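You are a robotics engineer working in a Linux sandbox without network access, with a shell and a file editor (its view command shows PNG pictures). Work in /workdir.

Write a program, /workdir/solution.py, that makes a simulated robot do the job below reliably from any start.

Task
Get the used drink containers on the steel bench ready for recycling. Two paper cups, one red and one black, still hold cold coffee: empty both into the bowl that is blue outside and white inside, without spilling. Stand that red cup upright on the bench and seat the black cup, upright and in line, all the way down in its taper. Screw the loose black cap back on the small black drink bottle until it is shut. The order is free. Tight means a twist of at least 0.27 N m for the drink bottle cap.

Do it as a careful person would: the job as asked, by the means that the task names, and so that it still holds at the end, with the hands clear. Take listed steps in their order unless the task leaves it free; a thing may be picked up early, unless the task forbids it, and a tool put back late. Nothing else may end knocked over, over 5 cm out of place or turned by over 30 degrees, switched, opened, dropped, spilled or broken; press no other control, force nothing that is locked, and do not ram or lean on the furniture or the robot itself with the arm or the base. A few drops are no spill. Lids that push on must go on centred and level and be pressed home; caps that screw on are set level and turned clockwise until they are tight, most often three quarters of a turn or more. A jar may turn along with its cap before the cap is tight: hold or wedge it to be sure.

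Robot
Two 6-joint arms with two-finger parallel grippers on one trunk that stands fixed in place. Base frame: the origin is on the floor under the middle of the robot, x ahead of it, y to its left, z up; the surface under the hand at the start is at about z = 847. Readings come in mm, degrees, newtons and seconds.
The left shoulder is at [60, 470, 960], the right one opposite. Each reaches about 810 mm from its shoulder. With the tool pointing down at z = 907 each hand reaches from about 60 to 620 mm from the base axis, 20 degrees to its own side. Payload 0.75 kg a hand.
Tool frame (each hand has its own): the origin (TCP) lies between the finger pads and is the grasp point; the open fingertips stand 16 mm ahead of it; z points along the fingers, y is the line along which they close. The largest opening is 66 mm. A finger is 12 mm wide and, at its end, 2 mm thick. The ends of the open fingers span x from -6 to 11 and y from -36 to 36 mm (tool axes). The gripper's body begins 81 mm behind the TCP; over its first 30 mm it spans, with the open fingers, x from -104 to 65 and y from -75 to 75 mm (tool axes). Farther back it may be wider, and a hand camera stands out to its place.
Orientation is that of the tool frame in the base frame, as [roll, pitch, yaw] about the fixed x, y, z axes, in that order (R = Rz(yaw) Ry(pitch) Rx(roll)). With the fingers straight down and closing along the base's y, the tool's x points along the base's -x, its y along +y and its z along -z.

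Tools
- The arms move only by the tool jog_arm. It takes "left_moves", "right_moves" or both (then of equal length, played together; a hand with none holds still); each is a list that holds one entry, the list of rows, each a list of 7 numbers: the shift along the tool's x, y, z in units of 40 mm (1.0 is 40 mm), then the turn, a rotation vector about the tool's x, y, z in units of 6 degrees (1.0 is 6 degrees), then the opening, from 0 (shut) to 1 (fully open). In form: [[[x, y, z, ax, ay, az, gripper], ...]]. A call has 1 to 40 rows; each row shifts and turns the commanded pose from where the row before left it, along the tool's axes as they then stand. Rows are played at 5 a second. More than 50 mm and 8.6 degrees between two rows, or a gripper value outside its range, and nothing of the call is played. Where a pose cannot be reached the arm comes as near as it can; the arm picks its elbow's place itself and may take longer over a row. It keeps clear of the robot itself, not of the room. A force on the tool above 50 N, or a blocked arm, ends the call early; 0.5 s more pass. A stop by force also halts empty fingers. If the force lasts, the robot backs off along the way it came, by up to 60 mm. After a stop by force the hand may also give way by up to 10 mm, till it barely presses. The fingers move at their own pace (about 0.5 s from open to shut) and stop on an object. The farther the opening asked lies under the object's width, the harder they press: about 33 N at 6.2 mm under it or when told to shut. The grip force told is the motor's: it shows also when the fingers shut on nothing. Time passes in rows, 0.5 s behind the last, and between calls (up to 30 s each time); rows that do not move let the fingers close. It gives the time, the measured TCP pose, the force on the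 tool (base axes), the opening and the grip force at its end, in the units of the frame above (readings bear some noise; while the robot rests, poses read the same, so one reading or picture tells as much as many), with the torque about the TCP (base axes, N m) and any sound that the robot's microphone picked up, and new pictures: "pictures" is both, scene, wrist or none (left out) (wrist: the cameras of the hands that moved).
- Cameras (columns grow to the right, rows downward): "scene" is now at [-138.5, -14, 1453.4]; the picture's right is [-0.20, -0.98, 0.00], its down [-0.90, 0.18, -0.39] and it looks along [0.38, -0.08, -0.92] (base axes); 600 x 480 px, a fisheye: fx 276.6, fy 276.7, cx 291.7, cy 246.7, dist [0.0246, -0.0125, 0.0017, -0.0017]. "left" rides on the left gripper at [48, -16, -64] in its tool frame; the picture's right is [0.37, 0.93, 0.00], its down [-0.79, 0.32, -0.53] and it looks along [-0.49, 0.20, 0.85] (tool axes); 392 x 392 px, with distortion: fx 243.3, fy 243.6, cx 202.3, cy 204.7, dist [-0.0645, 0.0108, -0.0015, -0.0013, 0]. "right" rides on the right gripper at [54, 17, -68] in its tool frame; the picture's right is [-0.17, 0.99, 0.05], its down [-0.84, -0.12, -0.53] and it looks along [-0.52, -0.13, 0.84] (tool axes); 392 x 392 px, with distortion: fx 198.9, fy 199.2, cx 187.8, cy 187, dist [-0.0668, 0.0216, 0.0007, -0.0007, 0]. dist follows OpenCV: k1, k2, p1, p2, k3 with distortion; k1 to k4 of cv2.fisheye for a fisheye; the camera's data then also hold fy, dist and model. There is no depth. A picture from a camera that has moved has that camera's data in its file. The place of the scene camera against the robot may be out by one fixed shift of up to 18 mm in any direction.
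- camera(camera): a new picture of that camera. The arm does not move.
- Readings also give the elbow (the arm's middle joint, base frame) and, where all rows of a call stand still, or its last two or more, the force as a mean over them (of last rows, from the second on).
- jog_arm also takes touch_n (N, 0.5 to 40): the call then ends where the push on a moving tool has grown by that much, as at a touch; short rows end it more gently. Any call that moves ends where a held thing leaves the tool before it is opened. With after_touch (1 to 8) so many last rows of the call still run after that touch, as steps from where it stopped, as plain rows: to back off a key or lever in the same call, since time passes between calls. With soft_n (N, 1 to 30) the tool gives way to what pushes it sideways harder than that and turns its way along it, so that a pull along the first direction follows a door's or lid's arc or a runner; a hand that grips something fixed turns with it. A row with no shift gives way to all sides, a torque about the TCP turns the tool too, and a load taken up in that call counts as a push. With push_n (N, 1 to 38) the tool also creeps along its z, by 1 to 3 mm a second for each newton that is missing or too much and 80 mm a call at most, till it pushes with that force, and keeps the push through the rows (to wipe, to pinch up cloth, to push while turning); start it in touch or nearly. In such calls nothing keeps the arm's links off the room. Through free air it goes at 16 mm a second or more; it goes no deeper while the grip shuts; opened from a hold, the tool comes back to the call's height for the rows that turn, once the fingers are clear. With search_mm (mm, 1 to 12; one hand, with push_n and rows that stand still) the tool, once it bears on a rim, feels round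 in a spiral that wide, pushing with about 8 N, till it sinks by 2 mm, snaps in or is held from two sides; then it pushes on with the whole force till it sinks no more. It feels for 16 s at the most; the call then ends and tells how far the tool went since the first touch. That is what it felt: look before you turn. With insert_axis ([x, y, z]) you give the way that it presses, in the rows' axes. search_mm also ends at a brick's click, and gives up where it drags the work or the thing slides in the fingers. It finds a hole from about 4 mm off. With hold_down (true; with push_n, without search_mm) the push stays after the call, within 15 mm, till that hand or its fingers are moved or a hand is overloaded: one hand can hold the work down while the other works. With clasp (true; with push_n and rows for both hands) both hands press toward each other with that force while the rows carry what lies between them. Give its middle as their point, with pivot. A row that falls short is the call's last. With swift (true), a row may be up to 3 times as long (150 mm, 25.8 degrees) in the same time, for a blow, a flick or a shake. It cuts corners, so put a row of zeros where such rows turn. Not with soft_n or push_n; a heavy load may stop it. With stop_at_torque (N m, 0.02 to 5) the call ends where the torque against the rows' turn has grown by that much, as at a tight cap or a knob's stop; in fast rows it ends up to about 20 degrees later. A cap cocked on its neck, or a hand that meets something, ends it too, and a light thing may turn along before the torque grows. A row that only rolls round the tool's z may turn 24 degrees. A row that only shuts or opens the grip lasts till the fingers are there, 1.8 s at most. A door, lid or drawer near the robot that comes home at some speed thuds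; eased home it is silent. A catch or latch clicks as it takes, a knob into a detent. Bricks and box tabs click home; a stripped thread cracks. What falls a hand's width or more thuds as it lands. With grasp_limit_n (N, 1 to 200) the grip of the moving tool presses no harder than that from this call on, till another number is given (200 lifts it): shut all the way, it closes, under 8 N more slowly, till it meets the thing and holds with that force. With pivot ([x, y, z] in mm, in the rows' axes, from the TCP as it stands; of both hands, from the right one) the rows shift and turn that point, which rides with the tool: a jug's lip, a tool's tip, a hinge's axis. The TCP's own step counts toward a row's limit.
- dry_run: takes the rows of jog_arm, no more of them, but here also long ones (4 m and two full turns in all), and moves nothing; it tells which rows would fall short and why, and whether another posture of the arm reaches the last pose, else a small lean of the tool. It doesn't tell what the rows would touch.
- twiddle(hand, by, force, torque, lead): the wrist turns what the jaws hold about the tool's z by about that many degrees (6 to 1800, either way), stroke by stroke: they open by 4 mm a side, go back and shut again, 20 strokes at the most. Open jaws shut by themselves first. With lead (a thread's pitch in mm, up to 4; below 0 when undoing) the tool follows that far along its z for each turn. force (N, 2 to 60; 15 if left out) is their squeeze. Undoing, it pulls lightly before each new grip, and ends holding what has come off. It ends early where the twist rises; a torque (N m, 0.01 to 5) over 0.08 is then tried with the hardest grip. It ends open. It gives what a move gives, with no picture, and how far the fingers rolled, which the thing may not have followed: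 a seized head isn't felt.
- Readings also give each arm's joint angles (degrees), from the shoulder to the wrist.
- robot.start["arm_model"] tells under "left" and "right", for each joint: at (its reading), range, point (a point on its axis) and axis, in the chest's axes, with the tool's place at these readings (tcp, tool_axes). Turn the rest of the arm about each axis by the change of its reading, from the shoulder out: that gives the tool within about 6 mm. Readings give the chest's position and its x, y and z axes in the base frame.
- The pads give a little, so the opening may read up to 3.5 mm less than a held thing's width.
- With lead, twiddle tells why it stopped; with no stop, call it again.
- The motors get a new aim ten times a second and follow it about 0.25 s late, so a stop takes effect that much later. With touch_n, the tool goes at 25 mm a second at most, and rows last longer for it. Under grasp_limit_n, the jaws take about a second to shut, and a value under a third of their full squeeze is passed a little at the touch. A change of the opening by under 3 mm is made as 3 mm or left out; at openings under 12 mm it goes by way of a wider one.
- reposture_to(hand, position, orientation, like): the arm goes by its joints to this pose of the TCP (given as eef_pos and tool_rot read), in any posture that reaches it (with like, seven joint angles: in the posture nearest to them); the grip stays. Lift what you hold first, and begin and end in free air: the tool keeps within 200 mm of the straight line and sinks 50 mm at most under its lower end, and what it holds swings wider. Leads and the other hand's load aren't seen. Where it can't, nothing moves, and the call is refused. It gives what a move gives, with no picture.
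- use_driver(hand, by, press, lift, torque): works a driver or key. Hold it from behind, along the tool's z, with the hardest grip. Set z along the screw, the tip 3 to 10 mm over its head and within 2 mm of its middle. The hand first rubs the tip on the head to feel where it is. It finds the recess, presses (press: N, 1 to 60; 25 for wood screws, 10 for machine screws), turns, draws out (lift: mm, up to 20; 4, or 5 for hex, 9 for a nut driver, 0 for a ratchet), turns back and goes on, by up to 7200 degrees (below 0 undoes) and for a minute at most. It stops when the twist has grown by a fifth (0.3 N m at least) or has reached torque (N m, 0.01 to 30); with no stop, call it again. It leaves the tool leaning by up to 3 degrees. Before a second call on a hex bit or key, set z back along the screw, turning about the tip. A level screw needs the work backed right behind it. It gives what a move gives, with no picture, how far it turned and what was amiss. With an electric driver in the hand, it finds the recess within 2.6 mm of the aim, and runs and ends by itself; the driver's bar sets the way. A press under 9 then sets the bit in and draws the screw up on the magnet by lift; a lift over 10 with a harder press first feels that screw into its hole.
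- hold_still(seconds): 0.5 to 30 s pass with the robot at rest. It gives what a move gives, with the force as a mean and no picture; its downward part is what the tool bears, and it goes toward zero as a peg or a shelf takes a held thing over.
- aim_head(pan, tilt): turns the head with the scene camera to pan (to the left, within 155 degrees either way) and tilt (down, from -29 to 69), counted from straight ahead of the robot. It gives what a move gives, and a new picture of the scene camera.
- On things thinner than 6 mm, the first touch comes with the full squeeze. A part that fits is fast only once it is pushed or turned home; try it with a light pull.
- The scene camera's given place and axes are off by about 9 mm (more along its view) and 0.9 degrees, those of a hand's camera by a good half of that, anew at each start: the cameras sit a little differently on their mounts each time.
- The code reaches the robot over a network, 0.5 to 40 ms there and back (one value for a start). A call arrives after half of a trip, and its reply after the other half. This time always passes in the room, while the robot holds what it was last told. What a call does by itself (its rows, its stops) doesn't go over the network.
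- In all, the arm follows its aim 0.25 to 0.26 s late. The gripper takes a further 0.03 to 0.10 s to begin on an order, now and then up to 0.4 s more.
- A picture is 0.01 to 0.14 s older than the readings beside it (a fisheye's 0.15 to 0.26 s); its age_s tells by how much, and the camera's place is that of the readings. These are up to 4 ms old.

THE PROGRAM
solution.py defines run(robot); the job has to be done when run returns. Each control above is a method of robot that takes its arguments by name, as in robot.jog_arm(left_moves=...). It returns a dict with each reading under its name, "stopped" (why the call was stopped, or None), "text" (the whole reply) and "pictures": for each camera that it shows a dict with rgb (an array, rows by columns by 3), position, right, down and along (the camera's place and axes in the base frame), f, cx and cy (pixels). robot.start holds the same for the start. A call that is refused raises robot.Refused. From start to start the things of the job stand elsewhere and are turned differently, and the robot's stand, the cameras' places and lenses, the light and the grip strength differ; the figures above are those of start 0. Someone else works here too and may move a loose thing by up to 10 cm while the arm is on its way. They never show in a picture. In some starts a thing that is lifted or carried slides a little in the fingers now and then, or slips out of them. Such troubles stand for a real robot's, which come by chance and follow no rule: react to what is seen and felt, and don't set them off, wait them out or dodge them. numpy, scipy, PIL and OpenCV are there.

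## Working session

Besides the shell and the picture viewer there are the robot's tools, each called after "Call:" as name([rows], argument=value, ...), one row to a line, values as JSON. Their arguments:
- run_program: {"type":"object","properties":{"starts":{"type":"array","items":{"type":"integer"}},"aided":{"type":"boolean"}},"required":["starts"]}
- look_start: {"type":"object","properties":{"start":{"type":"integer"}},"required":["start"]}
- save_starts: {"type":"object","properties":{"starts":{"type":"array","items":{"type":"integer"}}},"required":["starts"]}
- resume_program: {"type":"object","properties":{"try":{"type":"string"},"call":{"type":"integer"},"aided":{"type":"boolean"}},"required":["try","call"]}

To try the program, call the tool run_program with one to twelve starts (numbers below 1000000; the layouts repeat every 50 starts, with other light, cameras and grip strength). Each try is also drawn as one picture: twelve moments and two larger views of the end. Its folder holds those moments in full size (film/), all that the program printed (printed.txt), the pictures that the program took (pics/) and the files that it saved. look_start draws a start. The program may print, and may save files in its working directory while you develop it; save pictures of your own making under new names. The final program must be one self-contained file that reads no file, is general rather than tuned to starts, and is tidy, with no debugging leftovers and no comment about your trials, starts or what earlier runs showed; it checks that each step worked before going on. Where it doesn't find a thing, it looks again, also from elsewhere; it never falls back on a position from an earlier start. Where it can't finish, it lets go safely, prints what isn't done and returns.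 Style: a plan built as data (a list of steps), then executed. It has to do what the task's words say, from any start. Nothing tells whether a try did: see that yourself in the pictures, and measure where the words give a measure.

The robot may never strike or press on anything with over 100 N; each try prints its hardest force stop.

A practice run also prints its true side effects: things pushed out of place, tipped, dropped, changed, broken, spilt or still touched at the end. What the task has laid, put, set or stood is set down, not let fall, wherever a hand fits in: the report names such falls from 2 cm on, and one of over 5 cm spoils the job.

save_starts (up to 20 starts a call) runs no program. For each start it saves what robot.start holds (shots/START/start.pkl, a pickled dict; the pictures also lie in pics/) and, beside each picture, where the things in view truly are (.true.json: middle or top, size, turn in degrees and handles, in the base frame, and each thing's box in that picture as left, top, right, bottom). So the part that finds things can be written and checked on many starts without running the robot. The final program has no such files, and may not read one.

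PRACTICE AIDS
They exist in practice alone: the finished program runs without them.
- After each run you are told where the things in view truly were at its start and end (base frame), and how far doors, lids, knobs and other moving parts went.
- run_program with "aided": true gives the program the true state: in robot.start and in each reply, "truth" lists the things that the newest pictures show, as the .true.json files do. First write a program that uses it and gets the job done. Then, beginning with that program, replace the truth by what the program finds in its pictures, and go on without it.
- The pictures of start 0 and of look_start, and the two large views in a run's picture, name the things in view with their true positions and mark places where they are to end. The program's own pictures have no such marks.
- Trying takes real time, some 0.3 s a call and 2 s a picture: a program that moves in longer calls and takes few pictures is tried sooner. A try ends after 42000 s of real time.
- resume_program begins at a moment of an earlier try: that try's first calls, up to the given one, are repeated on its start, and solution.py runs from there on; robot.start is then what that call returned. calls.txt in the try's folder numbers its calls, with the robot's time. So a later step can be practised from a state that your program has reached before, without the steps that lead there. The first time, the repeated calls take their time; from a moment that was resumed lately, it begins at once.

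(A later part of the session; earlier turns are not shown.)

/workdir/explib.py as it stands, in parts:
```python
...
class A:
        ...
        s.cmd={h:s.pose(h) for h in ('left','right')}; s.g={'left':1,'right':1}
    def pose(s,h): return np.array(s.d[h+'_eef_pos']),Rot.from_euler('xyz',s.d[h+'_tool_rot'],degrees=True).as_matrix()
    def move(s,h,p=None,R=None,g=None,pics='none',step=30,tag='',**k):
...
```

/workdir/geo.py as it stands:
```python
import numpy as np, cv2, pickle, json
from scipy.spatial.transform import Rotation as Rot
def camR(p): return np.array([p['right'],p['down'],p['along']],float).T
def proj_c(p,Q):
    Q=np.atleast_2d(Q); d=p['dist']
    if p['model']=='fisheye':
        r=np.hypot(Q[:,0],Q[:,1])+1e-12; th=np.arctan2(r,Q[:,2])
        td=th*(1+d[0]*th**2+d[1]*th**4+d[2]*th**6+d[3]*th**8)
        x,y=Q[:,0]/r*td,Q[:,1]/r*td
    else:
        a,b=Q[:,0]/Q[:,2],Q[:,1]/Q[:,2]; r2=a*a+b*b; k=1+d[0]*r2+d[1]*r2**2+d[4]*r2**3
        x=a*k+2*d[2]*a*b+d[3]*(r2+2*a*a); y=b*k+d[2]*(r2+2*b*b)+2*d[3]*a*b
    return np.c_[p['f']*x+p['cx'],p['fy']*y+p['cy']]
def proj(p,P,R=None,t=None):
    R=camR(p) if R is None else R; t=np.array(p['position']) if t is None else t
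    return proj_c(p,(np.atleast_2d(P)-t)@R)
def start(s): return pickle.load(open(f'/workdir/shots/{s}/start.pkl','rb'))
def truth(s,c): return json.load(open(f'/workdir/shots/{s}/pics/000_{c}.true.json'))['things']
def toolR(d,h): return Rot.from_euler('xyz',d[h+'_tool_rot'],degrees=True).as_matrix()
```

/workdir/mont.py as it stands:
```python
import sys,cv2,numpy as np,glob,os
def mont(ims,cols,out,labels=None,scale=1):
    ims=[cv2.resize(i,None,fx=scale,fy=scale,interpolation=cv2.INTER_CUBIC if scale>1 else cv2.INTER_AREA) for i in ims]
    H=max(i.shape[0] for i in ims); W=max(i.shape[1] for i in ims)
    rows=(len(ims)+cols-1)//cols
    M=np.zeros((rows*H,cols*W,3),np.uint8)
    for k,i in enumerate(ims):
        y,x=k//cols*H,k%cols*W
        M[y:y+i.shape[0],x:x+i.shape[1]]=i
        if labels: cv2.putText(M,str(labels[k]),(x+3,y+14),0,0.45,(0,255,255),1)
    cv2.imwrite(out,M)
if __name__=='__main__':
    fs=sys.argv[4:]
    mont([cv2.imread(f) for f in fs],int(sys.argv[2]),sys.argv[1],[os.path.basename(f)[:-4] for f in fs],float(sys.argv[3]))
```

```bash
cd /workdir; python3 - <<'E'
import pickle,re
for s in (0,8,5,12):
    L=pickle.load(open(f'runs/004_start{s}/log.pkl','rb'))
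    for i,d in enumerate(L):
        ex=[l for l in d['text'].split('\n') if not re.match(r'(clock|left_|right_|chest|head|left joints|right joints)',l)]
        if ex or d['stopped']: print(s,i,d.get('hand'),ex,d['stopped'],d[d['hand']+'_joint angles'],d[d['hand']+'_contact_force'])
E
cut -c1-200 runs/004_start8/printed.txt | sed -n 3,22p | sed 's/cmd//;s/gap.*q//'
```

```text
0 21 right ['right hand out of reach, approached as far as the arm can: row 3 (row 3: joint 5 at its end (1 is at the shoulder); short by 5.0 mm and 3.0 degrees)'] None [54.8, 39.0, 0.0, 27.6, 0.1, 125.3, 0.0] [-15.3, -23.5, -14.3]
0 26 right ["right hand out of reach, approached as far as the arm can: row 4 (row 4: the arm can't take that pose from this posture; short by 0.0 mm and 4.0 degrees)"] None [68.4, -25.0, 0.0, 146.6, -98.9, 6.1, 102.3] [2.5, 12.6, 1.5]
0 31 right ['right hand out of reach, approached as far as the arm can: row 2 (row 2: joint 6 at its end (1 is at the shoulder); short by 4.0 mm and 2.0 degrees)'] None [60.3, 22.2, 0.0, 68.0, -2.4, 45.8, 175.1] [-9.7, -18.3, -8.3]
0 32 right ['right hand out of reach, approached as far as the arm can: row 8 (row 8: the arm is stretched; short by 19.0 mm and 1.0 degrees)'] None [34.5, 31.6, 0.0, 14.9, 18.9, 85.6, 171.2] [-8.1, -6.0, -5.6]
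0 33 right ['right hand out of reach, approached as far as the arm can: row 12 (row 12: the arm is stretched; short by 4.0 mm and 3.0 degrees)'] None [38.9, 37.1, 0.0, 16.4, 29.8, 82.2, 93.7] [-10.9, -9.0, -8.1]
0 34 right ['right hand out of reach, approached as far as the arm can: row 12 (row 12: joint 6 at its end (1 is at the shoulder); short by 3.0 mm and 6.0 degrees)'] None [48.1, 10.6, 0.0, 71.9, 2.6, 22.3, 174.8] [12.8, 13.3, 6.6]
0 35 right ['right hand out of reach, approached as far as the arm can: row 1 (row 1: joint 6 at its end (1 is at the shoulder); short by 20.0 mm and 4.0 degrees)'] None [48.1, 10.6, 0.0, 70.9, 4.2, 23.7, 174.9] [0.6, -0.1, -6.8]
0 50 left ['left hand out of reach, approached as far as the arm can: row 3 (row 3: joint 5 at its end (1 is at the shoulder); short by 4.0 mm and 2.0 degrees)'] None [54.8, 39.3, 0.0, 27.8, 0.0, 125.4, 0.0] [-16.9, 23.4, -14.4]
0 55 left ["left hand out of reach, approached as far as the arm can: row 4 (row 4: the arm can't take that pose from this posture; short by 0.0 mm and 4.0 degrees)"] None [68.1, -25.0, 0.0, 146.6, -96.4, 5.6, 99.5] [1.3, -12.8, 1.9]
8 21 right ['stops so far: 1, the hardest at 50 N', 'stopped in row 3 (right hand): the force on the tool passed its limit at 50 N (the readings are from after the stop); the commanded pose is now the measured one'] stopped in row 3 (right hand): the force on the tool passed its limit at 50 N (the readings are from after the stop); the commanded pose is now the measured one [55.0, 38.6, 0.0, 29.5, -0.1, 120.4, 0.2] [10.9, 14.2, 6.5]
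8 22 right ['stops so far: 1, the hardest at 50 N'] None [54.8, 39.2, 0.0, 25.7, 0.2, 99.0, -0.2] [-9.3, -13.2, -5.2]
8 23 right ['stops so far: 1, the hardest at 50 N'] None [60.1, -6.1, 0.0, 100.1, -0.9, 60.4, 0.3] [8.7, 12.6, 5.4]
8 24 right ['stops so far: 1, the hardest at 50 N'] None [65.7, -22.6, 0.0, 126.1, -3.2, 35.7, 2.5] [6.7, 9.6, 4.5]
8 25 right ['stops so far: 1, the hardest at 50 N'] None [74.3, -20.3, 0.0, 138.5, -58.3, 22.3, 73.1] [0.1, 0.6, 5.0]
8 26 right ['stops so far: 1, the hardest at 50 N'] None [65.9, -20.7, 0.0, 149.4, -168.4, 15.6, 172.4] [-29.5, 16.7, 11.3]
8 27 right ['stops so far: 1, the hardest at 50 N'] None [82.8, -22.1, 0.0, 128.5, -52.7, 45.4, 77.8] [0.0, -10.8, -6.6]
8 28 right ['stops so far: 1, the hardest at 50 N'] None [60.4, -18.6, 0.0, 124.3, -2.1, 22.8, 81.6] [-6.0, -8.2, -2.9]
8 29 right ['stops so far: 1, the hardest at 50 N'] None [59.5, -3.1, 0.0, 115.5, 27.2, 1.2, 132.1] [-7.6, -11.6, -0.3]
8 30 right ['stops so far: 1, the hardest at 50 N'] None [60.0, 17.1, 0.0, 75.6, -0.3, 35.5, 159.7] [-8.0, -15.7, -7.6]
8 31 right ['right hand out of reach, approached as far as the arm can: row 3 (row 3: joint 6 at its end (1 is at the shoulder); short by 9.0 mm and 6.0 degrees)', 'stops so far: 1, the hardest at 50 N'] None [61.3, 20.2, 0.0, 70.2, -0.7, 38.8, 175.0] [-9.5, -18.5, -8.4]
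8 32 right ['stops so far: 1, the hardest at 50 N'] None [31.3, 19.8, 0.0, 35.7, 26.6, 72.5, 166.3] [-20.2, -11.7, -21.6]
8 33 right ['stops so far: 1, the hardest at 50 N'] None [37.2, 30.8, 0.0, 26.0, 36.4, 74.7, 86.7] [-20.7, -15.0, -17.2]
8 34 right ['right hand out of reach, approached as far as the arm can: row 12 (row 12: joint 6 at its end (1 is at the shoulder); short by 3.0 mm and 4.0 degrees)', 'stops so far: 1, the hardest at 50 N'] None [47.6, 7.5, 0.0, 75.0, 7.3, 14.7, 175.9] [15.4, 14.3, 9.2]
8 35 right ['right hand out of reach, approached as far as the arm can: row 1 (row 1: joint 6 at its end (1 is at the shoulder); short by 20.0 mm and 4.0 degrees)', 'stops so far: 1, the hardest at 50 N'] None [47.6, 7.5, 0.0, 74.6, 8.8, 15.4, 176.1] [0.9, -0.4, -9.9]
8 36 left ['stops so far: 1, the hardest at 50 N'] None [53.9, 7.2, 0.0, 64.0, 0.4, 109.0, -0.4] [-10.9, 13.8, -14.5]
8 37 left ['stops so far: 1, the hardest at 50 N'] None [54.3, 25.9, 0.0, 46.3, 0.4, 108.2, -0.5] [-14.0, 21.6, -15.7]
8 38 left ['stops so far: 1, the hardest at 50 N'] None [54.3, 26.7, 0.0, 44.7, 0.6, 109.0, -70.0] [-14.7, 20.8, -14.3]
8 39 left ['stops so far: 1, the hardest at 50 N'] None [54.4, 27.1, 0.0, 44.1, 0.3, 109.2, -140.0] [-5.5, 6.7, -1.6]
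8 40 left ['stops so far: 1, the hardest at 50 N'] None [54.4, 27.1, 0.0, 44.2, 0.4, 109.2, -0.6] [-9.4, 13.5, -8.0]
8 41 left ['stops so far: 1, the hardest at 50 N'] None [54.5, 27.1, 0.0, 44.1, 0.4, 109.3, 69.3] [1.7, -3.3, 5.2]
8 42 left ['stops so far: 1, the hardest at 50 N'] None [54.5, 27.1, 0.0, 44.1, 0.3, 109.1, 139.4] [2.0, -2.1, 5.4]
8 43 left ['stops so far: 1, the hardest at 50 N'] None [54.3, 27.3, 0.0, 44.2, 0.5, 109.0, -0.3] [-2.5, 3.7, -1.1]
8 44 left ['stops so far: 1, the hardest at 50 N'] None [69.3, 27.3, 0.0, 45.8, 0.4, 108.5, -0.3] [-4.8, 12.3, -12.9]
8 45 left ['stops so far: 1, the hardest at 50 N'] None [54.7, 27.2, 0.0, 44.9, 0.3, 109.1, -0.4] [-9.7, 14.1, -10.9]
8 46 left ['stops so far: 1, the hardest at 50 N'] None [39.5, 27.5, 0.0, 43.5, 0.3, 109.4, -0.4] [-21.1, 17.4, -16.2]
8 47 left ['stops so far: 1, the hardest at 50 N'] None [54.1, 27.5, 0.0, 44.1, 0.4, 109.3, -0.4] [-12.9, 18.4, -14.6]
8 48 left ['stops so far: 1, the hardest at 50 N'] None [54.3, 26.6, 0.0, 56.1, 0.4, 100.0, -0.4] [16.3, -23.2, 7.8]
8 49 left ['stops so far: 1, the hardest at 50 N'] None [54.3, 26.5, 0.0, 45.3, 0.4, 108.7, -0.4] [-14.7, 20.2, -13.8]
8 50 left ['left hand out of reach, approached as far as the arm can: row 3 (row 3: joint 5 at its end (1 is at the shoulder); short by 4.0 mm and 2.0 degrees)', 'stops so far: 1, the hardest at 50 N'] None [54.3, 39.9, 0.0, 27.7, 0.4, 125.3, -0.4] [-17.1, 24.6, -13.7]
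8 51 left ['stops so far: 1, the hardest at 50 N'] None [54.5, 45.4, 0.0, 17.0, 0.5, 106.5, -0.4] [1.4, -1.4, 4.4]
8 52 left ['stops so far: 1, the hardest at 50 N'] None [59.1, -4.4, 0.0, 97.7, 0.7, 66.1, -0.9] [8.8, -13.9, 6.6]
8 53 left ['stops so far: 1, the hardest at 50 N'] None [64.0, -22.0, 0.0, 123.1, 0.8, 43.0, -1.3] [6.4, -11.8, 4.4]
8 54 left ['stops so far: 1, the hardest at 50 N'] None [73.8, -22.5, 0.0, 137.0, -41.5, 26.5, 56.3] [-0.5, 0.5, 7.3]
8 55 left ["left hand out of reach, approached as far as the arm can: row 4 (row 4: the arm can't take that pose from this posture; short by 0.0 mm and 4.0 degrees)", 'stops so far: 1, the hardest at 50 N'] None [66.6, -24.2, 0.0, 146.3, -93.7, 3.9, 97.1] [2.7, -15.1, 2.2]
8 56 left ['stops so far: 1, the hardest at 50 N'] None [81.8, -20.4, 0.0, 122.6, -41.6, 53.7, 67.8] [-1.0, 10.9, -6.2]
8 57 left ['stops so far: 1, the hardest at 50 N'] None [60.3, -17.1, 0.0, 119.9, -3.9, 33.3, -73.9] [-7.4, 10.4, -6.3]
8 58 left ['stops so far: 1, the hardest at 50 N'] None [59.6, -2.3, 0.0, 112.8, -11.7, 11.3, -146.6] [-6.7, 13.2, -1.0]
8 59 left ['stops so far: 1, the hardest at 50 N'] None [58.8, 20.7, 0.0, 72.4, -1.5, 43.0, -157.4] [-10.0, 15.9, -6.5]
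8 60 left ['stops so far: 1, the hardest at 50 N'] None [68.2, 45.8, 0.0, 29.3, -0.6, 61.4, -88.9] [-12.2, 31.3, -11.1]
8 61 left ['stops so far: 1, the hardest at 50 N'] None [60.2, -15.3, 0.0, 118.9, -3.4, 33.3, 85.2] [8.0, -13.6, 1.9]
8 62 left ['stops so far: 1, the hardest at 50 N'] None [59.5, -2.3, 0.0, 112.9, -11.2, 11.3, 172.9] [-6.8, 13.0, -2.3]
8 63 left ['stops so far: 1, the hardest at 50 N'] None [53.5, 27.1, 0.0, 44.7, 0.7, 109.3, 2.1] [-16.7, 22.0, -14.7]
8 64 left ['stops so far: 1, the hardest at 50 N'] None [16.6, -16.9, 0.0, 88.9, 0.2, 109.8, 19.6] [12.8, -4.5, 8.7]
5 21 right ['stops so far: 1, the hardest at 50 N', 'stopped in row 3 (right hand): the force on the tool passed its limit at 50 N (the readings are from after the stop); the commanded pose is now the measured one'] stopped in row 3 (right hand): the force on the tool passed its limit at 50 N (the readings are from after the stop); the commanded pose is now the measured one [55.0, 39.2, 0.0, 29.0, -0.1, 120.9, 0.2] [11.0, 15.1, 10.3]
5 22 right ['stops so far: 1, the hardest at 50 N'] None [54.7, 42.0, 0.0, 20.9, -0.3, 101.1, 0.0] [-10.7, -15.5, -6.8]
5 23 right ['stops so far: 1, the hardest at 50 N'] None [60.0, -5.7, 0.0, 100.1, -0.9, 60.1, 0.5] [6.7, 11.5, 5.0]
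5 24 right ['stops so far: 1, the hardest at 50 N'] None [65.4, -22.1, 0.0, 126.0, -2.9, 35.6, 2.1] [4.9, 11.8, 3.5]
5 25 right ['stops so far: 1, the hardest at 50 N'] None [74.3, -19.6, 0.0, 138.1, -59.7, 22.3, 74.7] [-1.2, 0.8, 5.6]
5 26 right ['stops so far: 1, the hardest at 50 N'] None [65.9, -19.8, 0.0, 149.1, -172.6, 16.1, 173.2] [-0.2, 4.0, 4.1]
5 27 right ['stops so far: 1, the hardest at 50 N'] None [82.8, -21.6, 0.0, 128.2, -52.9, 45.5, 78.0] [0.4, -10.1, -4.4]
5 28 right ['stops so far: 1, the hardest at 50 N'] None [60.3, -18.2, 0.0, 124.0, -2.2, 22.7, 81.3] [-7.4, -8.5, -1.8]
5 29 right ['stops so far: 1, the hardest at 50 N'] None [59.6, -2.3, 0.0, 114.7, 28.6, 1.2, 130.5] [-7.1, -9.5, -0.1]
5 30 right ['stops so far: 1, the hardest at 50 N'] None [60.0, 17.7, 0.0, 74.8, -0.7, 35.3, 160.2] [-7.8, -14.1, -6.0]
5 31 right ['right hand out of reach, approached as far as the arm can: row 3 (row 3: joint 6 at its end (1 is at the shoulder); short by 10.0 mm and 7.0 degrees)', 'stops so far: 1, the hardest at 50 N'] None [61.4, 20.7, 0.0, 69.3, -1.4, 39.1, 175.4] [-7.4, -16.9, -6.2]
5 32 right ['stops so far: 1, the hardest at 50 N'] None [31.8, 19.4, 0.0, 36.5, 26.0, 71.8, 166.1] [-17.1, -10.0, -15.8]
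5 33 right ['stops so far: 1, the hardest at 50 N'] None [37.7, 30.2, 0.0, 27.0, 35.7, 73.7, 86.4] [-17.7, -14.0, -16.4]
5 34 right ['right hand out of reach, approached as far as the arm can: row 12 (row 12: joint 6 at its end (1 is at the shoulder); short by 3.0 mm and 4.0 degrees)', 'stops so far: 1, the hardest at 50 N'] None [47.7, 8.1, 0.0, 74.8, 7.8, 14.3, 174.9] [15.1, 13.6, 8.3]
5 35 right ['right hand out of reach, approached as far as the arm can: row 1 (row 1: joint 6 at its end (1 is at the shoulder); short by 20.0 mm and 4.0 degrees)', 'stops so far: 1, the hardest at 50 N'] None [47.7, 8.0, 0.0, 74.3, 9.2, 14.9, 175.1] [1.8, 3.1, -7.6]
5 36 left ['stops so far: 1, the hardest at 50 N'] None [55.2, 6.1, 0.0, 64.8, -0.4, 109.1, 0.5] [-8.9, 14.5, -15.5]
5 37 left ['stops so far: 1, the hardest at 50 N'] None [55.1, 25.7, 0.0, 45.9, -0.4, 108.7, 0.3] [-16.0, 21.5, -14.8]
5 38 left ['stops so far: 1, the hardest at 50 N'] None [55.1, 25.8, 0.0, 45.6, -0.4, 108.8, -69.4] [1.8, -0.6, 3.1]
5 39 left ['stops so far: 1, the hardest at 50 N'] None [55.2, 25.8, 0.0, 45.6, -0.5, 108.8, -139.4] [0.1, 0.8, 0.2]
5 40 left ['stops so far: 1, the hardest at 50 N'] None [55.3, 25.8, 0.0, 45.8, -0.6, 108.8, -0.4] [-2.2, 2.3, -0.1]
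5 41 left ['stops so far: 1, the hardest at 50 N'] None [55.3, 25.8, 0.0, 45.8, -0.4, 108.7, 69.9] [5.6, -7.2, 9.1]
5 42 left ['stops so far: 1, the hardest at 50 N'] None [55.3, 25.8, 0.0, 45.8, -0.5, 108.8, 139.5] [0.3, -2.0, 3.3]
5 43 left ['stops so far: 1, the hardest at 50 N'] None [55.3, 25.9, 0.0, 45.4, -0.6, 109.2, 0.5] [-5.8, 8.7, -3.1]
5 44 left ['stops so far: 1, the hardest at 50 N'] None [70.2, 26.3, 0.0, 46.8, -0.7, 108.6, 0.4] [-5.6, 15.5, -12.7]
5 45 left ['stops so far: 1, the hardest at 50 N'] None [55.6, 25.8, 0.0, 46.6, -0.8, 108.4, 0.1] [-11.6, 17.4, -14.1]
5 46 left ['stops so far: 1, the hardest at 50 N'] None [40.4, 25.5, 0.0, 46.1, -0.6, 108.6, 0.1] [-20.9, 16.4, -14.3]
5 47 left ['stops so far: 1, the hardest at 50 N'] None [54.9, 25.9, 0.0, 46.8, -0.6, 108.4, 0.1] [-9.2, 12.4, -12.4]
5 48 left ['stops so far: 1, the hardest at 50 N'] None [54.9, 25.4, 0.0, 56.5, -0.6, 100.2, 0.1] [16.3, -22.9, 8.6]
5 49 left ['stops so far: 1, the hardest at 50 N'] None [55.0, 25.3, 0.0, 46.4, -0.6, 108.4, 0.1] [-14.1, 20.5, -13.5]
5 50 left ['stops so far: 1, the hardest at 50 N'] None [55.1, 38.5, 0.0, 30.2, -0.5, 124.8, 0.0] [-16.9, 26.3, -14.9]
5 51 left ['stops so far: 1, the hardest at 50 N'] None [55.1, 44.7, 0.0, 19.3, -0.7, 106.0, 0.0] [7.1, -10.7, 5.1]
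5 52 left ['stops so far: 1, the hardest at 50 N'] None [60.2, -4.9, 0.0, 97.6, -0.9, 67.7, 0.4] [8.4, -13.9, 5.5]
5 53 left ['stops so far: 1, the hardest at 50 N'] None [65.8, -22.8, 0.0, 122.8, -2.0, 45.2, 1.7] [5.2, -11.3, 4.6]
5 54 left ['stops so far: 1, the hardest at 50 N'] None [75.0, -23.2, 0.0, 136.7, -39.8, 29.2, 54.3] [0.4, -2.6, 4.7]
5 55 left ['stops so far: 1, the hardest at 50 N'] None [67.2, -25.9, 0.0, 147.3, -89.3, 3.7, 90.9] [2.8, -13.0, 2.5]
5 56 left ["left hand out of reach, approached as far as the arm can: row 1 (row 1: the arm can't take that pose from this posture; short by 11.0 mm and 6.0 degrees)", 'stops so far: 1, the hardest at 50 N'] None [67.4, -26.0, 0.0, 147.3, -87.5, 4.2, 89.2] [7.4, -8.2, 0.4]
5 57 left ['left hand out of reach, approached as far as the arm can: row 3 (row 3: joint 4 at its end (1 is at the shoulder); short by 4.0 mm and 5.0 degrees)', 'stops so far: 1, the hardest at 50 N'] None [65.8, -25.7, 0.0, 146.8, -114.2, 1.4, 101.0] [-6.6, 4.6, -2.6]
5 58 left ['stops so far: 1, the hardest at 50 N'] None [61.4, -6.9, 0.0, 137.9, -149.1, 20.3, 55.6] [-6.7, 10.1, 2.5]
5 59 left ['left hand out of reach, approached as far as the arm can: row 1 (row 1: joint 4 at its end (1 is at the shoulder); short by 5.0 mm and 1.0 degrees)', 'stops so far: 1, the hardest at 50 N'] None [55.2, -3.6, 0.0, 132.8, -174.4, 14.7, 76.9] [-9.2, 9.8, -1.2]
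5 60 left ['left hand out of reach, approached as far as the arm can: row 3 (row 3: joint 4 at its end (1 is at the shoulder); short by 7.0 mm and 3.0 degrees)', 'stops so far: 1, the hardest at 50 N'] None [55.3, -2.3, 0.0, 126.1, -174.1, 10.2, 93.0] [-15.5, 6.1, -0.4]
5 61 left ['left hand out of reach, approached as far as the arm can: row 13 (row 13: joint 6 at its end (1 is at the shoulder); short by 5.0 mm and 3.0 degrees)', 'stops so far: 1, the hardest at 50 N'] None [54.7, -13.0, 0.0, 156.0, -171.8, 31.6, 175.6] [8.5, -9.7, -8.2]
5 62 left ['left hand out of reach, approached as far as the arm can: row 1 (row 1: joint 6 at its end (1 is at the shoulder); short by 6.0 mm and 6.0 degrees)', 'stops so far: 1, the hardest at 50 N'] None [55.5, -13.1, 0.0, 156.0, -169.7, 31.2, 175.2] [5.8, -8.3, -11.2]
5 63 left ["left hand out of reach, approached as far as the arm can: row 22 (row 22: the arm would meet the robot's body; short by 3.0 mm and 7.0 degrees)", 'stops so far: 1, the hardest at 50 N'] None [90.8, 34.0, 0.0, 145.7, -109.3, 119.3, 46.7] [-2.1, 4.7, 9.2]
5 64 left ['left hand out of reach, approached as far as the arm can: row 8 (row 8: joint 5 at its end (1 is at the shoulder); short by 29.0 mm and 5.0 degrees)', 'stops so far: 1, the hardest at 50 N'] None [130.6, -14.4, 0.0, 159.4, -93.2, 125.3, 38.9] [0.0, -5.1, -9.3]
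12 26 right ["right hand out of reach, approached as far as the arm can: row 4 (row 4: the arm can't take that pose from this posture; short by 0.0 mm and 4.0 degrees)"] None [67.9, -25.5, 0.0, 146.5, -88.2, 5.1, 91.4] [1.8, 11.9, 2.7]
12 31 right ['right hand out of reach, approached as far as the arm can: row 2 (row 2: joint 6 at its end (1 is at the shoulder); short by 3.0 mm and 2.0 degrees)'] None [60.2, 22.3, 0.0, 68.1, -1.4, 46.2, 174.5] [-9.2, -17.7, -7.9]
12 32 right ['right hand out of reach, approached as far as the arm can: row 8 (row 8: the arm is stretched; short by 21.0 mm and 1.0 degrees)'] None [34.7, 31.9, 0.0, 15.2, 18.7, 85.7, 171.6] [-8.4, -5.1, -5.4]
12 33 right ['right hand out of reach, approached as far as the arm can: row 12 (row 12: joint 3 at its end (1 is at the shoulder); short by 5.0 mm and 3.0 degrees)'] None [39.3, 37.8, 0.0, 16.1, 29.6, 82.2, 94.4] [2.4, -0.1, 3.9]
12 34 right ['right hand out of reach, approached as far as the arm can: row 11 (row 11: joint 6 at its end (1 is at the shoulder); short by 2.0 mm and 3.0 degrees)'] None [48.3, 11.1, 0.0, 72.1, 2.3, 22.6, 174.8] [14.6, 14.7, 9.3]
12 35 right ['right hand out of reach, approached as far as the arm can: row 1 (row 1: joint 6 at its end (1 is at the shoulder); short by 21.0 mm and 4.0 degrees)'] None [48.4, 11.0, 0.0, 70.8, 3.5, 24.0, 175.2] [-1.5, -2.3, -8.5]
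12 55 left ["left hand out of reach, approached as far as the arm can: row 4 (row 4: the arm can't take that pose from this posture; short by 0.0 mm and 4.0 degrees)"] None [67.6, -25.3, 0.0, 146.4, -92.1, 4.9, 95.1] [1.8, -13.3, 3.3]
p right t 12.1  [ 277.96 -158.72 1150.  ] err [-1.16 -5.18  1.9 ] [ 0.19 -0.25 -0.5 ] F [-8.8, -13.1, -13.8]  [54.7, 6.1, 0.0, 64.5, -0.1, 109.2, 0.2] None
p right t 13.2  [ 329.58  -85.   1100.  ] err [ 0.42 -3.8   3.7 ] [ 0.02 -0.14 -0.3 ] F [-13.8, -20.2, -15.7]  [54.7, 25.7, 0.0, 45.1, -0.1, 109.2, -0.1] None
p right t 15.7  [ 329.58  -85.   1100.  ] err [ 1.32 -0.2   0.1 ] [ 0.1  -0.03  0.4 ] F [0.4, -0.9, 0.1]  [54.8, 26.3, 0.0, 44.7, 0.1, 108.8, 69.5] None
p right t 18.2  [ 329.58  -85.   1100.  ] err [ 1.12 -0.2   0.1 ] [0.1  0.01 0.2 ] F [1.5, 0.0, 0.7]  [54.8, 26.3, 0.0, 44.7, 0.1, 108.8, 139.7] None
p right t 22.9  [ 329.58  -85.   1100.  ] err [ 0.32  0.3  -1.1 ] [ 0.06  0.08 -0.5 ] F [1.0, 1.7, 0.5]  [54.9, 26.3, 0.0, 45.0, 0.1, 108.7, 0.4] None
p right t 25.4  [ 329.58  -85.   1100.  ] err [ 0.42 -0.2   0.  ] [-0.   0.  -0.7] F [4.0, 4.0, 5.2]  [55.0, 26.3, 0.0, 44.8, 0.0, 108.9, -69.4] None
p right t 27.9  [ 329.58  -85.   1100.  ] err [-0.08 -0.9   1.2 ] [-0.12  0.07 -0.7 ] F [-13.8, -17.5, -15.4]  [54.9, 26.3, 0.0, 44.6, 0.0, 109.2, -139.4] None
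p right t 32.5  [ 329.58  -85.   1100.  ] err [ 0.42 -0.    1.1 ] [ 0.08 -0.06  0.4 ] F [0.6, 2.2, 3.1]  [55.0, 26.3, 0.0, 44.5, 0.0, 109.0, -0.5] None
p right t 33.8  [ 220.75  -28.34 1100.  ] err [ 2.45  0.34 -4.4 ] [-0.54 -0.02 -0.4 ] F [-5.9, -15.4, -12.2]  [69.8, 26.8, 0.0, 44.8, -0.2, 109.0, 0.1] None
p right t 35.1  [ 329.58  -85.   1100.  ] err [-3.38  0.5  -2.1 ] [-0.33  0.23  0.4 ] F [-12.0, -16.3, -12.3]  [55.4, 26.1, 0.0, 45.6, -0.1, 108.8, -0.1] None
p right t 36.4  [ 420.04 -167.89 1100.  ] err [-2.54 -0.51  2.7 ] [0.43 0.1  0.2 ] F [-19.3, -17.1, -15.1]  [40.0, 25.6, 0.0, 45.5, 0.4, 108.8, -0.1] None
p right t 37.7  [ 329.58  -85.   1100.  ] err [ 1.42 -1.9  -0.4 ] [-0.11  0.2  -0.5 ] F [-13.1, -17.5, -13.3]  [54.7, 26.2, 0.0, 45.0, 0.1, 109.0, 0.2] None
p right t 38.4  [ 329.58  -85.   1060.  ] err [ 3.02  1.5  -8.9 ] [-1.25  1.   -0.3 ] F [16.7, 21.7, 8.8]  [54.8, 25.3, 0.0, 56.0, 0.1, 100.3, 0.0] None
p right t 39.2  [ 329.58  -85.   1100.  ] err [-1.78 -5.2   2.4 ] [ 0.22 -0.03 -0.3 ] F [-14.1, -20.6, -14.5]  [54.8, 24.7, 0.0, 46.9, 0.1, 108.2, 0.1] None
p right t 40.6  [ 329.58  -85.   1070.  ] err [ 7.72 10.1   2.  ] [ 5.34 -3.88 -0.28] F [10.9, 14.2, 6.5]  [55.0, 38.6, 0.0, 29.5, -0.1, 120.4, 0.2] stopped in row 3 (right hand): the for
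p right t 41.9  [ 381.2   -11.27 1070.  ] err [ 2.3   1.97 19.6 ] [ 5.11 -3.34  0.05] F [-9.3, -13.2, -5.2]  [54.8, 39.2, 0.0, 25.7, 0.2, 99.0, -0.2] None
p right t 43.4  [ 260.   -123.59 1070.  ] err [ 8.3   9.89 -6.4 ] [ 4.48 -3.43 -0.21] F [8.7, 12.6, 5.4]  [60.1, -6.1, 0.0, 100.1, -0.9, 60.4, 0.3] None
p right t 44.5  [ 207.92 -152.79 1050.  ] err [  6.68  10.19 -11.4 ] [ 4.65 -3.78 -0.37] F [6.7, 9.6, 4.5]  [65.7, -22.6, 0.0, 126.1, -3.2, 35.7, 2.5] None
p right t 45.7  [ 207.92 -152.79 1000.  ] err [11.48 12.09 -2.6 ] [ 6.29 -3.74 -0.7 ] F [0.1, 0.6, 5.0]  [74.3, -20.3, 0.0, 138.5, -58.3, 22.3, 73.1] None
p right t 47.1  [ 207.92 -152.79 1000.  ] err [11.58 13.39 -4.7 ] [ 6.94 -1.09 -3.46] F [-29.5, 16.7, 11.3]  [65.9, -20.7, 0.0, 149.4, -168.4, 15.6, 172.4] None
```

```bash
cd /workdir
python3 - <<'E'
import pickle,cv2,numpy as np
from mont import mont
ims=[];lab=[]
for s,idx in ((8,(7,17,20,23,28,33)),(12,(17,23,25,28,33,34))):
    L=pickle.load(open(f'runs/004_start{s}/log.pkl','rb'))
    for i in idx:
        if 'right' in L[i]['pictures']:
            ims.append(L[i]['pictures']['right']['rgb'][:,:,::-1]); lab.append(f'{s}:{i}')
mont(ims,4,'tmp/a.png',lab)
E
```

```text
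(no output)
```

View /workdir/tmp/a.png

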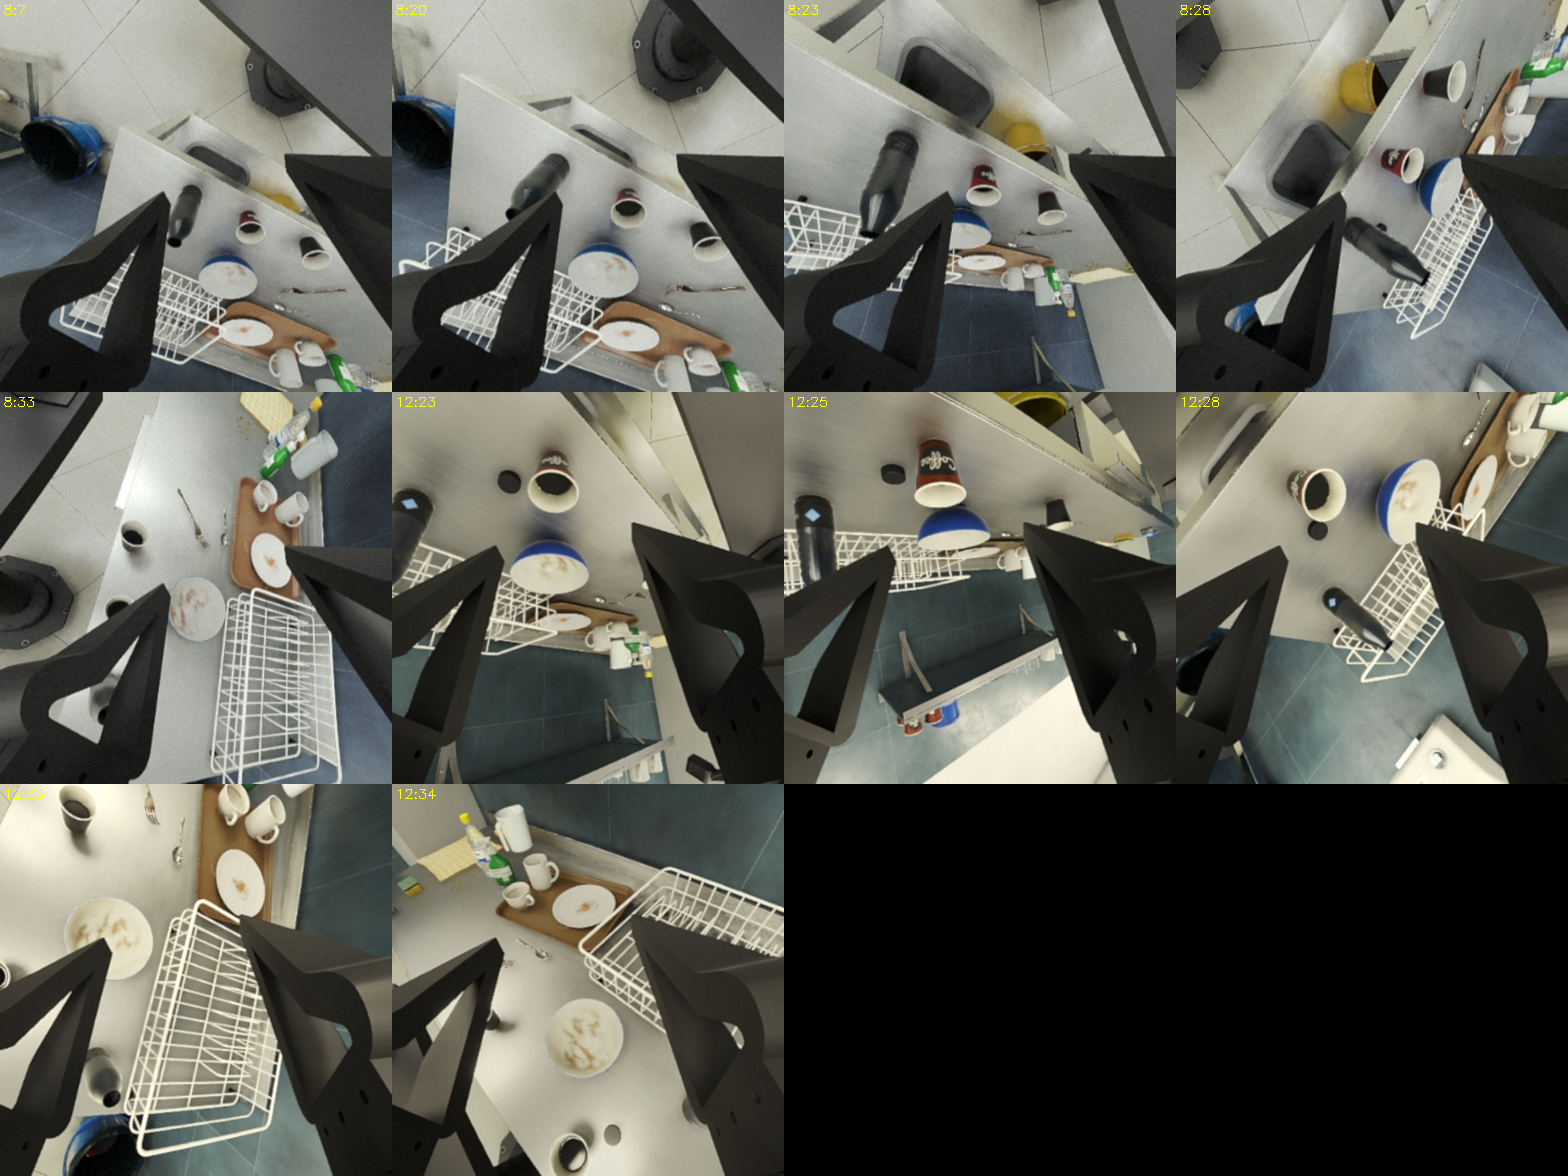

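```bash
cd /workdir; cat >> geo.py <<'E'
def rays(p,uv):
    uv=np.asarray(uv,float).reshape(-1,1,2); K=np.array([[p['f'],0,p['cx']],[0,p['fy'],p['cy']],[0,0,1]])
    if p['model']=='fisheye':
        x=(uv[:,0,0]-p['cx'])/p['f']; y=(uv[:,0,1]-p['cy'])/p['fy']; td=np.hypot(x,y)+1e-12; th=td.copy(); d=p['dist']
        for _ in range(8): th=td/(1+d[0]*th**2+d[1]*th**4+d[2]*th**6+d[3]*th**8)
        return np.c_[x/td*np.sin(th),y/td*np.sin(th),np.cos(th)]
    n=cv2.undistortPointsIter(uv,K,np.array(p['dist']),None,None,(3,30,1e-8)).reshape(-1,2); v=np.c_[n,np.ones(len(n))]
    return v/np.linalg.norm(v,axis=1)[:,None]
def joints(d,h): return np.radians(np.array(d[h+'_joint angles'])[[0,1,3,4,5,6]])
def model_fk(m,q,frames=False):
    idx=[0,1,3,4,5,6]; T=np.eye(4); ax=[];pt=[]
    for k,i in enumerate(idx):
        a=np.array(m['axis'][i]); a=a/np.linalg.norm(a); p=np.array(m['point'][i])+[0,0,960]
        ax.append(T[:3,:3]@a); pt.append(T[:3,:3]@p+T[:3,3])
        R=Rot.from_rotvec(a*(q[k]-np.radians(m['at'][i]))).as_matrix(); S=np.eye(4); S[:3,:3]=R; S[:3,3]=p-R@p; T=T@S
    P=T[:3,:3]@(np.array(m['tcp'])+[0,0,960])+T[:3,3]; R=T[:3,:3]@np.array(m['tool_axes']).T
    return (P,R,np.array(ax),np.array(pt)) if frames else (P,R)
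E
cat > ba.py <<'E'
from geo import *
import sys
from scipy.optimize import least_squares
from scipy.sparse import lil_matrix
np.set_printoptions(precision=2,suppress=True,linewidth=200)
s=int(sys.argv[1])
L=pickle.load(open(f'runs/004_start{s}/log.pkl','rb'))
am=L[0]['arm_model']
if len(sys.argv)>2:
  for h in ('left','right'):
    print(h,[np.round(x,2).tolist() for x in model_fk(am[h],np.zeros(6),True)])
    E=[];M=[]
    for d in L:
        P,R=model_fk(am[h],joints(d,h)); E.append([*(P-d[h+'_eef_pos']),*np.degrees(Rot.from_matrix(R@toolR(d,h).T).as_rotvec())])
        if h in d['pictures']:
            p=d['pictures'][h]; M.append([*((p['position']-d[h+'_eef_pos'])@toolR(d,h)),*np.degrees(Rot.from_matrix(toolR(d,h).T@camR(p)).as_rotvec())])
    print('fk err',np.mean(E,0),np.std(E,0)); print('mount',np.mean(M,0),np.std(M,0))
V=[(i,h,d) for i,d in enumerate(L) for h in ('left','right') if h in d['pictures']]
sift=cv2.SIFT_create(contrastThreshold=0.02)
mask={}
for h in ('left','right'):
    st=np.array([d['pictures'][h]['rgb'].mean(2) for i,hh,d in V if hh==h])
    m=(np.percentile(st,80,axis=0)<75).astype(np.uint8); mask[h]=255*(1-cv2.dilate(m,np.ones((13,13))))
F=[]
for i,h,d in V:
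    p=d['pictures'][h]; g=cv2.cvtColor(p['rgb'],cv2.COLOR_RGB2GRAY)
    k,de=sift.detectAndCompute(g,mask[h]); de=np.sqrt(de/de.sum(1)[:,None])
    F.append((rays(p,np.array([x.pt for x in k])-0.25),de,camR(p),p['position']))
par={}
def find(a):
    while par.setdefault(a,a)!=a: a=par[a]
    return a
bf=cv2.BFMatcher()
for a in range(len(V)):
    for b in range(a):
        m=[x for x,y in bf.knnMatch(F[a][1],F[b][1],2) if x.distance<0.75*y.distance]
        if len(m)<12: continue
        ia=np.array([x.queryIdx for x in m]); ib=np.array([x.trainIdx for x in m])
        A=F[a][0][ia];B=F[b][0][ib]
        E,ok=cv2.findEssentialMat(A[:,:2]/A[:,2:],B[:,:2]/B[:,2:],np.eye(3),cv2.RANSAC,0.999,0.004)
        if ok is None or ok.sum()<12: continue
        for x,y in zip(ia[ok[:,0]>0],ib[ok[:,0]>0]): par[find((a,x))]=find((b,y))
tr={}
for k in list(par): tr.setdefault(find(k),[]).append(k)
obs=[];X=[]
for t in tr.values():
    vs=[a for a,_ in t]
    if len(t)<3 or len(set(vs))<len(vs): continue
    C=np.array([F[a][3] for a in vs]); D=np.array([F[a][2]@F[a][0][k] for a,k in t])
    if np.ptp(C,axis=0).max()<60: continue
    M=np.eye(3)-D[:,:,None]*D[:,None,:]; x=np.linalg.solve(M.sum(0),np.einsum('nij,nj->i',M,C))
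    r=x-C; r/=np.linalg.norm(r,axis=1)[:,None]
    if (r*D).sum(1).min()<np.cos(0.15): continue
    for a,k in t: obs.append((a,len(X),*F[a][0][k]))
    X.append(x)
obs=np.array(obs); X=np.array(X); ci=obs[:,0].astype(int); pi=obs[:,1].astype(int); U=obs[:,2:]
n=len(V); print(n,len(X),len(obs))
R0=np.array([f[2] for f in F]); C0=np.array([f[3] for f in F]); R=R0.copy(); C=C0.copy()
import scipy.sparse as sp, scipy.sparse.linalg as spl
def hat(v):
    H=np.zeros(v.shape+(3,)); H[:,0,1]=-v[:,2];H[:,0,2]=v[:,1];H[:,1,0]=v[:,2];H[:,1,2]=-v[:,0];H[:,2,0]=-v[:,1];H[:,2,1]=v[:,0]; return H
for it in range(40):
    d=X[pi]-C[ci]; l=np.linalg.norm(d,axis=1); e=d/l[:,None]; w_=np.einsum('nij,nj->ni',R[ci],U)
    r=(e-w_)*500; c=max(1.0,20*0.7**it); w=1/np.sqrt(1+(r**2).sum(1)/c**2)
    Jx=(np.eye(3)-e[:,:,None]*e[:,None,:])/l[:,None,None]*500; Jr=hat(w_)*500
    blk=np.concatenate([-Jx,Jr,Jx],2)*w[:,None,None]
    cols=np.concatenate([ci[:,None]*6+np.arange(6),n*6+pi[:,None]*3+np.arange(3)],1)
    J=sp.csr_matrix((blk.ravel(),(np.repeat(np.arange(3*len(r)),9),np.repeat(cols,3,0).ravel())),shape=(3*len(r),n*6+3*len(X)))
    pr=np.c_[C-C0,Rot.from_matrix(R@R0.transpose(0,2,1)).as_rotvec()].ravel(); pw=np.tile([1/8.]*3+[1/0.06]*3,n)**2
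    H=(J.T@J+sp.diags(np.r_[pw,np.full(3*len(X),1e-5)])).tocsc(); g=J.T@(r*w[:,None]).ravel(); g[:n*6]+=pw*pr
    dx=-spl.spsolve(H,g); dc=dx[:n*6].reshape(n,6); C=C+dc[:,:3]; R=Rot.from_rotvec(dc[:,3:]).as_matrix()@R; X=X+dx[n*6:].reshape(-1,3)
e=np.linalg.norm(r,axis=1); print('median err (2 mrad units)',np.median(e))
out=[(i,h,C[k],R[k],int(((ci==k)&(e<2)).sum())) for k,(i,h,d) in enumerate(V)]
pickle.dump(out,open(f'tmp/ba{s}.pkl','wb'))
if len(sys.argv)>2:
  for k,(i,h,d) in enumerate(V):
    if h=='right': print(i,out[k][4],np.degrees(joints(d,h)).round().astype(int),(C[k]-C0[k]).round(1),np.degrees(Rot.from_matrix(R[k]@R0[k].T).as_rotvec()).round(1))
E
python3 ba.py 0 v; for s in 8 5 12; do python3 ba.py $s; done
```

```text
left [[119.33, 470.03, 1759.72], [[1.0, 0.0, -0.0], [-0.0, 1.0, 0.0], [0.0, -0.0, 1.0]], [[0.0, 0.0, -1.0], [0.0, 1.0, 0.0], [0.0, 1.0, -0.0], [0.0, 0.0, -1.0], [0.0, 1.0, 0.0], [0.0, -0.0, -1.0]], [[60.0, 470.0, 911.9], [60.0, 470.0, 960.0], [119.54, 469.96, 1260.04], [119.53, 469.99, 1459.98], [119.48, 470.05, 1560.0], [119.38, 470.01, 1664.81]]]
fk err [-0.01  0.06  0.17  0.02 -0.07 -0.02] [0.18 0.16 0.18 0.04 0.06 0.04]
mount [ 48.3  -17.43 -62.95 -27.8  -18.82  66.38] [0.16 0.12 0.14 0.04 0.05 0.03]
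right [[119.5, -470.05, 1759.67], [[1.0, -0.0, -0.0], [0.0, 1.0, 0.0], [0.0, -0.0, 1.0]], [[0.0, 0.0, 1.0], [0.0, 1.0, 0.0], [0.0, 1.0, -0.0], [-0.0, 0.0, 1.0], [0.0, 1.0, -0.0], [-0.0, 0.0, 1.0]], [[60.0, -470.0, 912.0], [60.0, -470.0, 960.0], [119.57, -470.03, 1259.97], [119.51, -470.01, 1459.94], [119.54, -469.97, 1559.94], [119.5, -470.03, 1664.65]]]
fk err [-0.11 -0.09  0.22  0.03 -0.01  0.01] [0.23 0.27 0.37 0.06 0.04 0.04]
mount [ 53.89  16.06 -67.   -21.43 -29.84  95.85] [0.16 0.14 0.12 0.04 0.05 0.03]
52 525 2896
median err (2 mrad units) 0.4636127358429568
0 10 [ 60  18  46   0 117  60] [ 1.1 -2.   0.4] [ 2.4 -0.9  0.7]
7 64 [ 54   6  64   0 110   0] [ 1.2 -0.8  1.4] [ 1.8 -0.9  1. ]
8 81 [ 55  25  46   0 109   0] [0.7 4.3 0.2] [ 2.  -0.8  1.1]
9 14 [ 55  26  45   0 109  70] [ 5.8  3.4 -1. ] [ 2.3 -0.9  0.9]
10 13 [ 55  26  45   0 109 140] [ 5.9 -0.8  3.6] [ 2.3 -0.9  1. ]
11 88 [ 55  26  44   0 109   0] [ 0.8  5.4 -0.5] [ 1.9 -0.9  1. ]
12 2 [ 55  26  44   0 110 -70] [0.  1.2 1.1] [ 1.9 -0.6  1.1]
13 0 [  55   26   44    0  109 -140] [0. 0. 0.] [-0.  0.  0.]
14 93 [ 55  26  44   0 109   0] [-0.3  5.   1.3] [ 1.9 -0.9  1.2]
16 82 [ 55  26  44   0 109   0] [-0.   5.3  0.6] [ 1.9 -0.8  1.2]
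18 86 [ 55  26  45   0 109   0] [ 0.5  5.3 -1. ] [ 1.9 -1.   1. ]
20 82 [ 55  26  45   0 109   0] [ 0.6  5.4 -1.1] [ 1.9 -0.9  1.1]
21 39 [ 55  39  28   0 125   0] [ 1.3  7.2 -2. ] [ 1.7 -1.1  1.2]
22 67 [ 55  45  17   0 106   0] [-0.1  9.1  0.1] [ 2.2 -0.6  1.1]
23 18 [60 -6 98  0 66  0] [-4.1 -0.9  1. ] [ 2.1 -0.6  1.1]
24 12 [ 65 -23 123  -1  43   0] [-5.3 -0.4 -3.8] [ 1.8 -0.9  1.3]
25 10 [ 75 -23 137 -43  27  58] [-0.5 -1.3  2.3] [ 1.6 -0.   2.1]
26 14 [ 68 -25 147 -99   6 102] [-2.8 -0.7 -1.3] [0.8 0.1 2.4]
27 7 [ 83 -21 123 -43  54  69] [ 1.5 -0.7 -2.1] [ 1.7 -0.6  2.1]
28 15 [ 61 -18 120  -5  34  87] [ 3.5 -4.   1.6] [ 2.4 -0.3  1.6]
29 44 [ 60  -3 113 -12  11 173] [ 4.  -4.7 -3.1] [2.6 0.1 2. ]
30 38 [ 60  20  72  -3  43 164] [-1.   2.   5.6] [ 1.9 -0.2  1.3]
31 31 [ 60  22  68  -2  46 175] [-2.8  3.   4.1] [ 1.8 -0.4  1.3]
32 24 [ 34  32  15  19  86 171] [ 6.2 -3.3 -1.1] [ 2.3 -0.5  1.1]
33 49 [39 37 16 30 82 94] [9.  0.6 5.7] [2. 0. 1.]
34 46 [ 48  11  72   3  22 175] [ 3.3 -2.2 -0.2] [ 2.3 -0.3  1.9]
52 447 2358
median err (2 mrad units) 0.5420640078925303
52 464 2463
median err (2 mrad units) 0.44033072932985057
52 588 3344
median err (2 mrad units) 0.556319264055899
```

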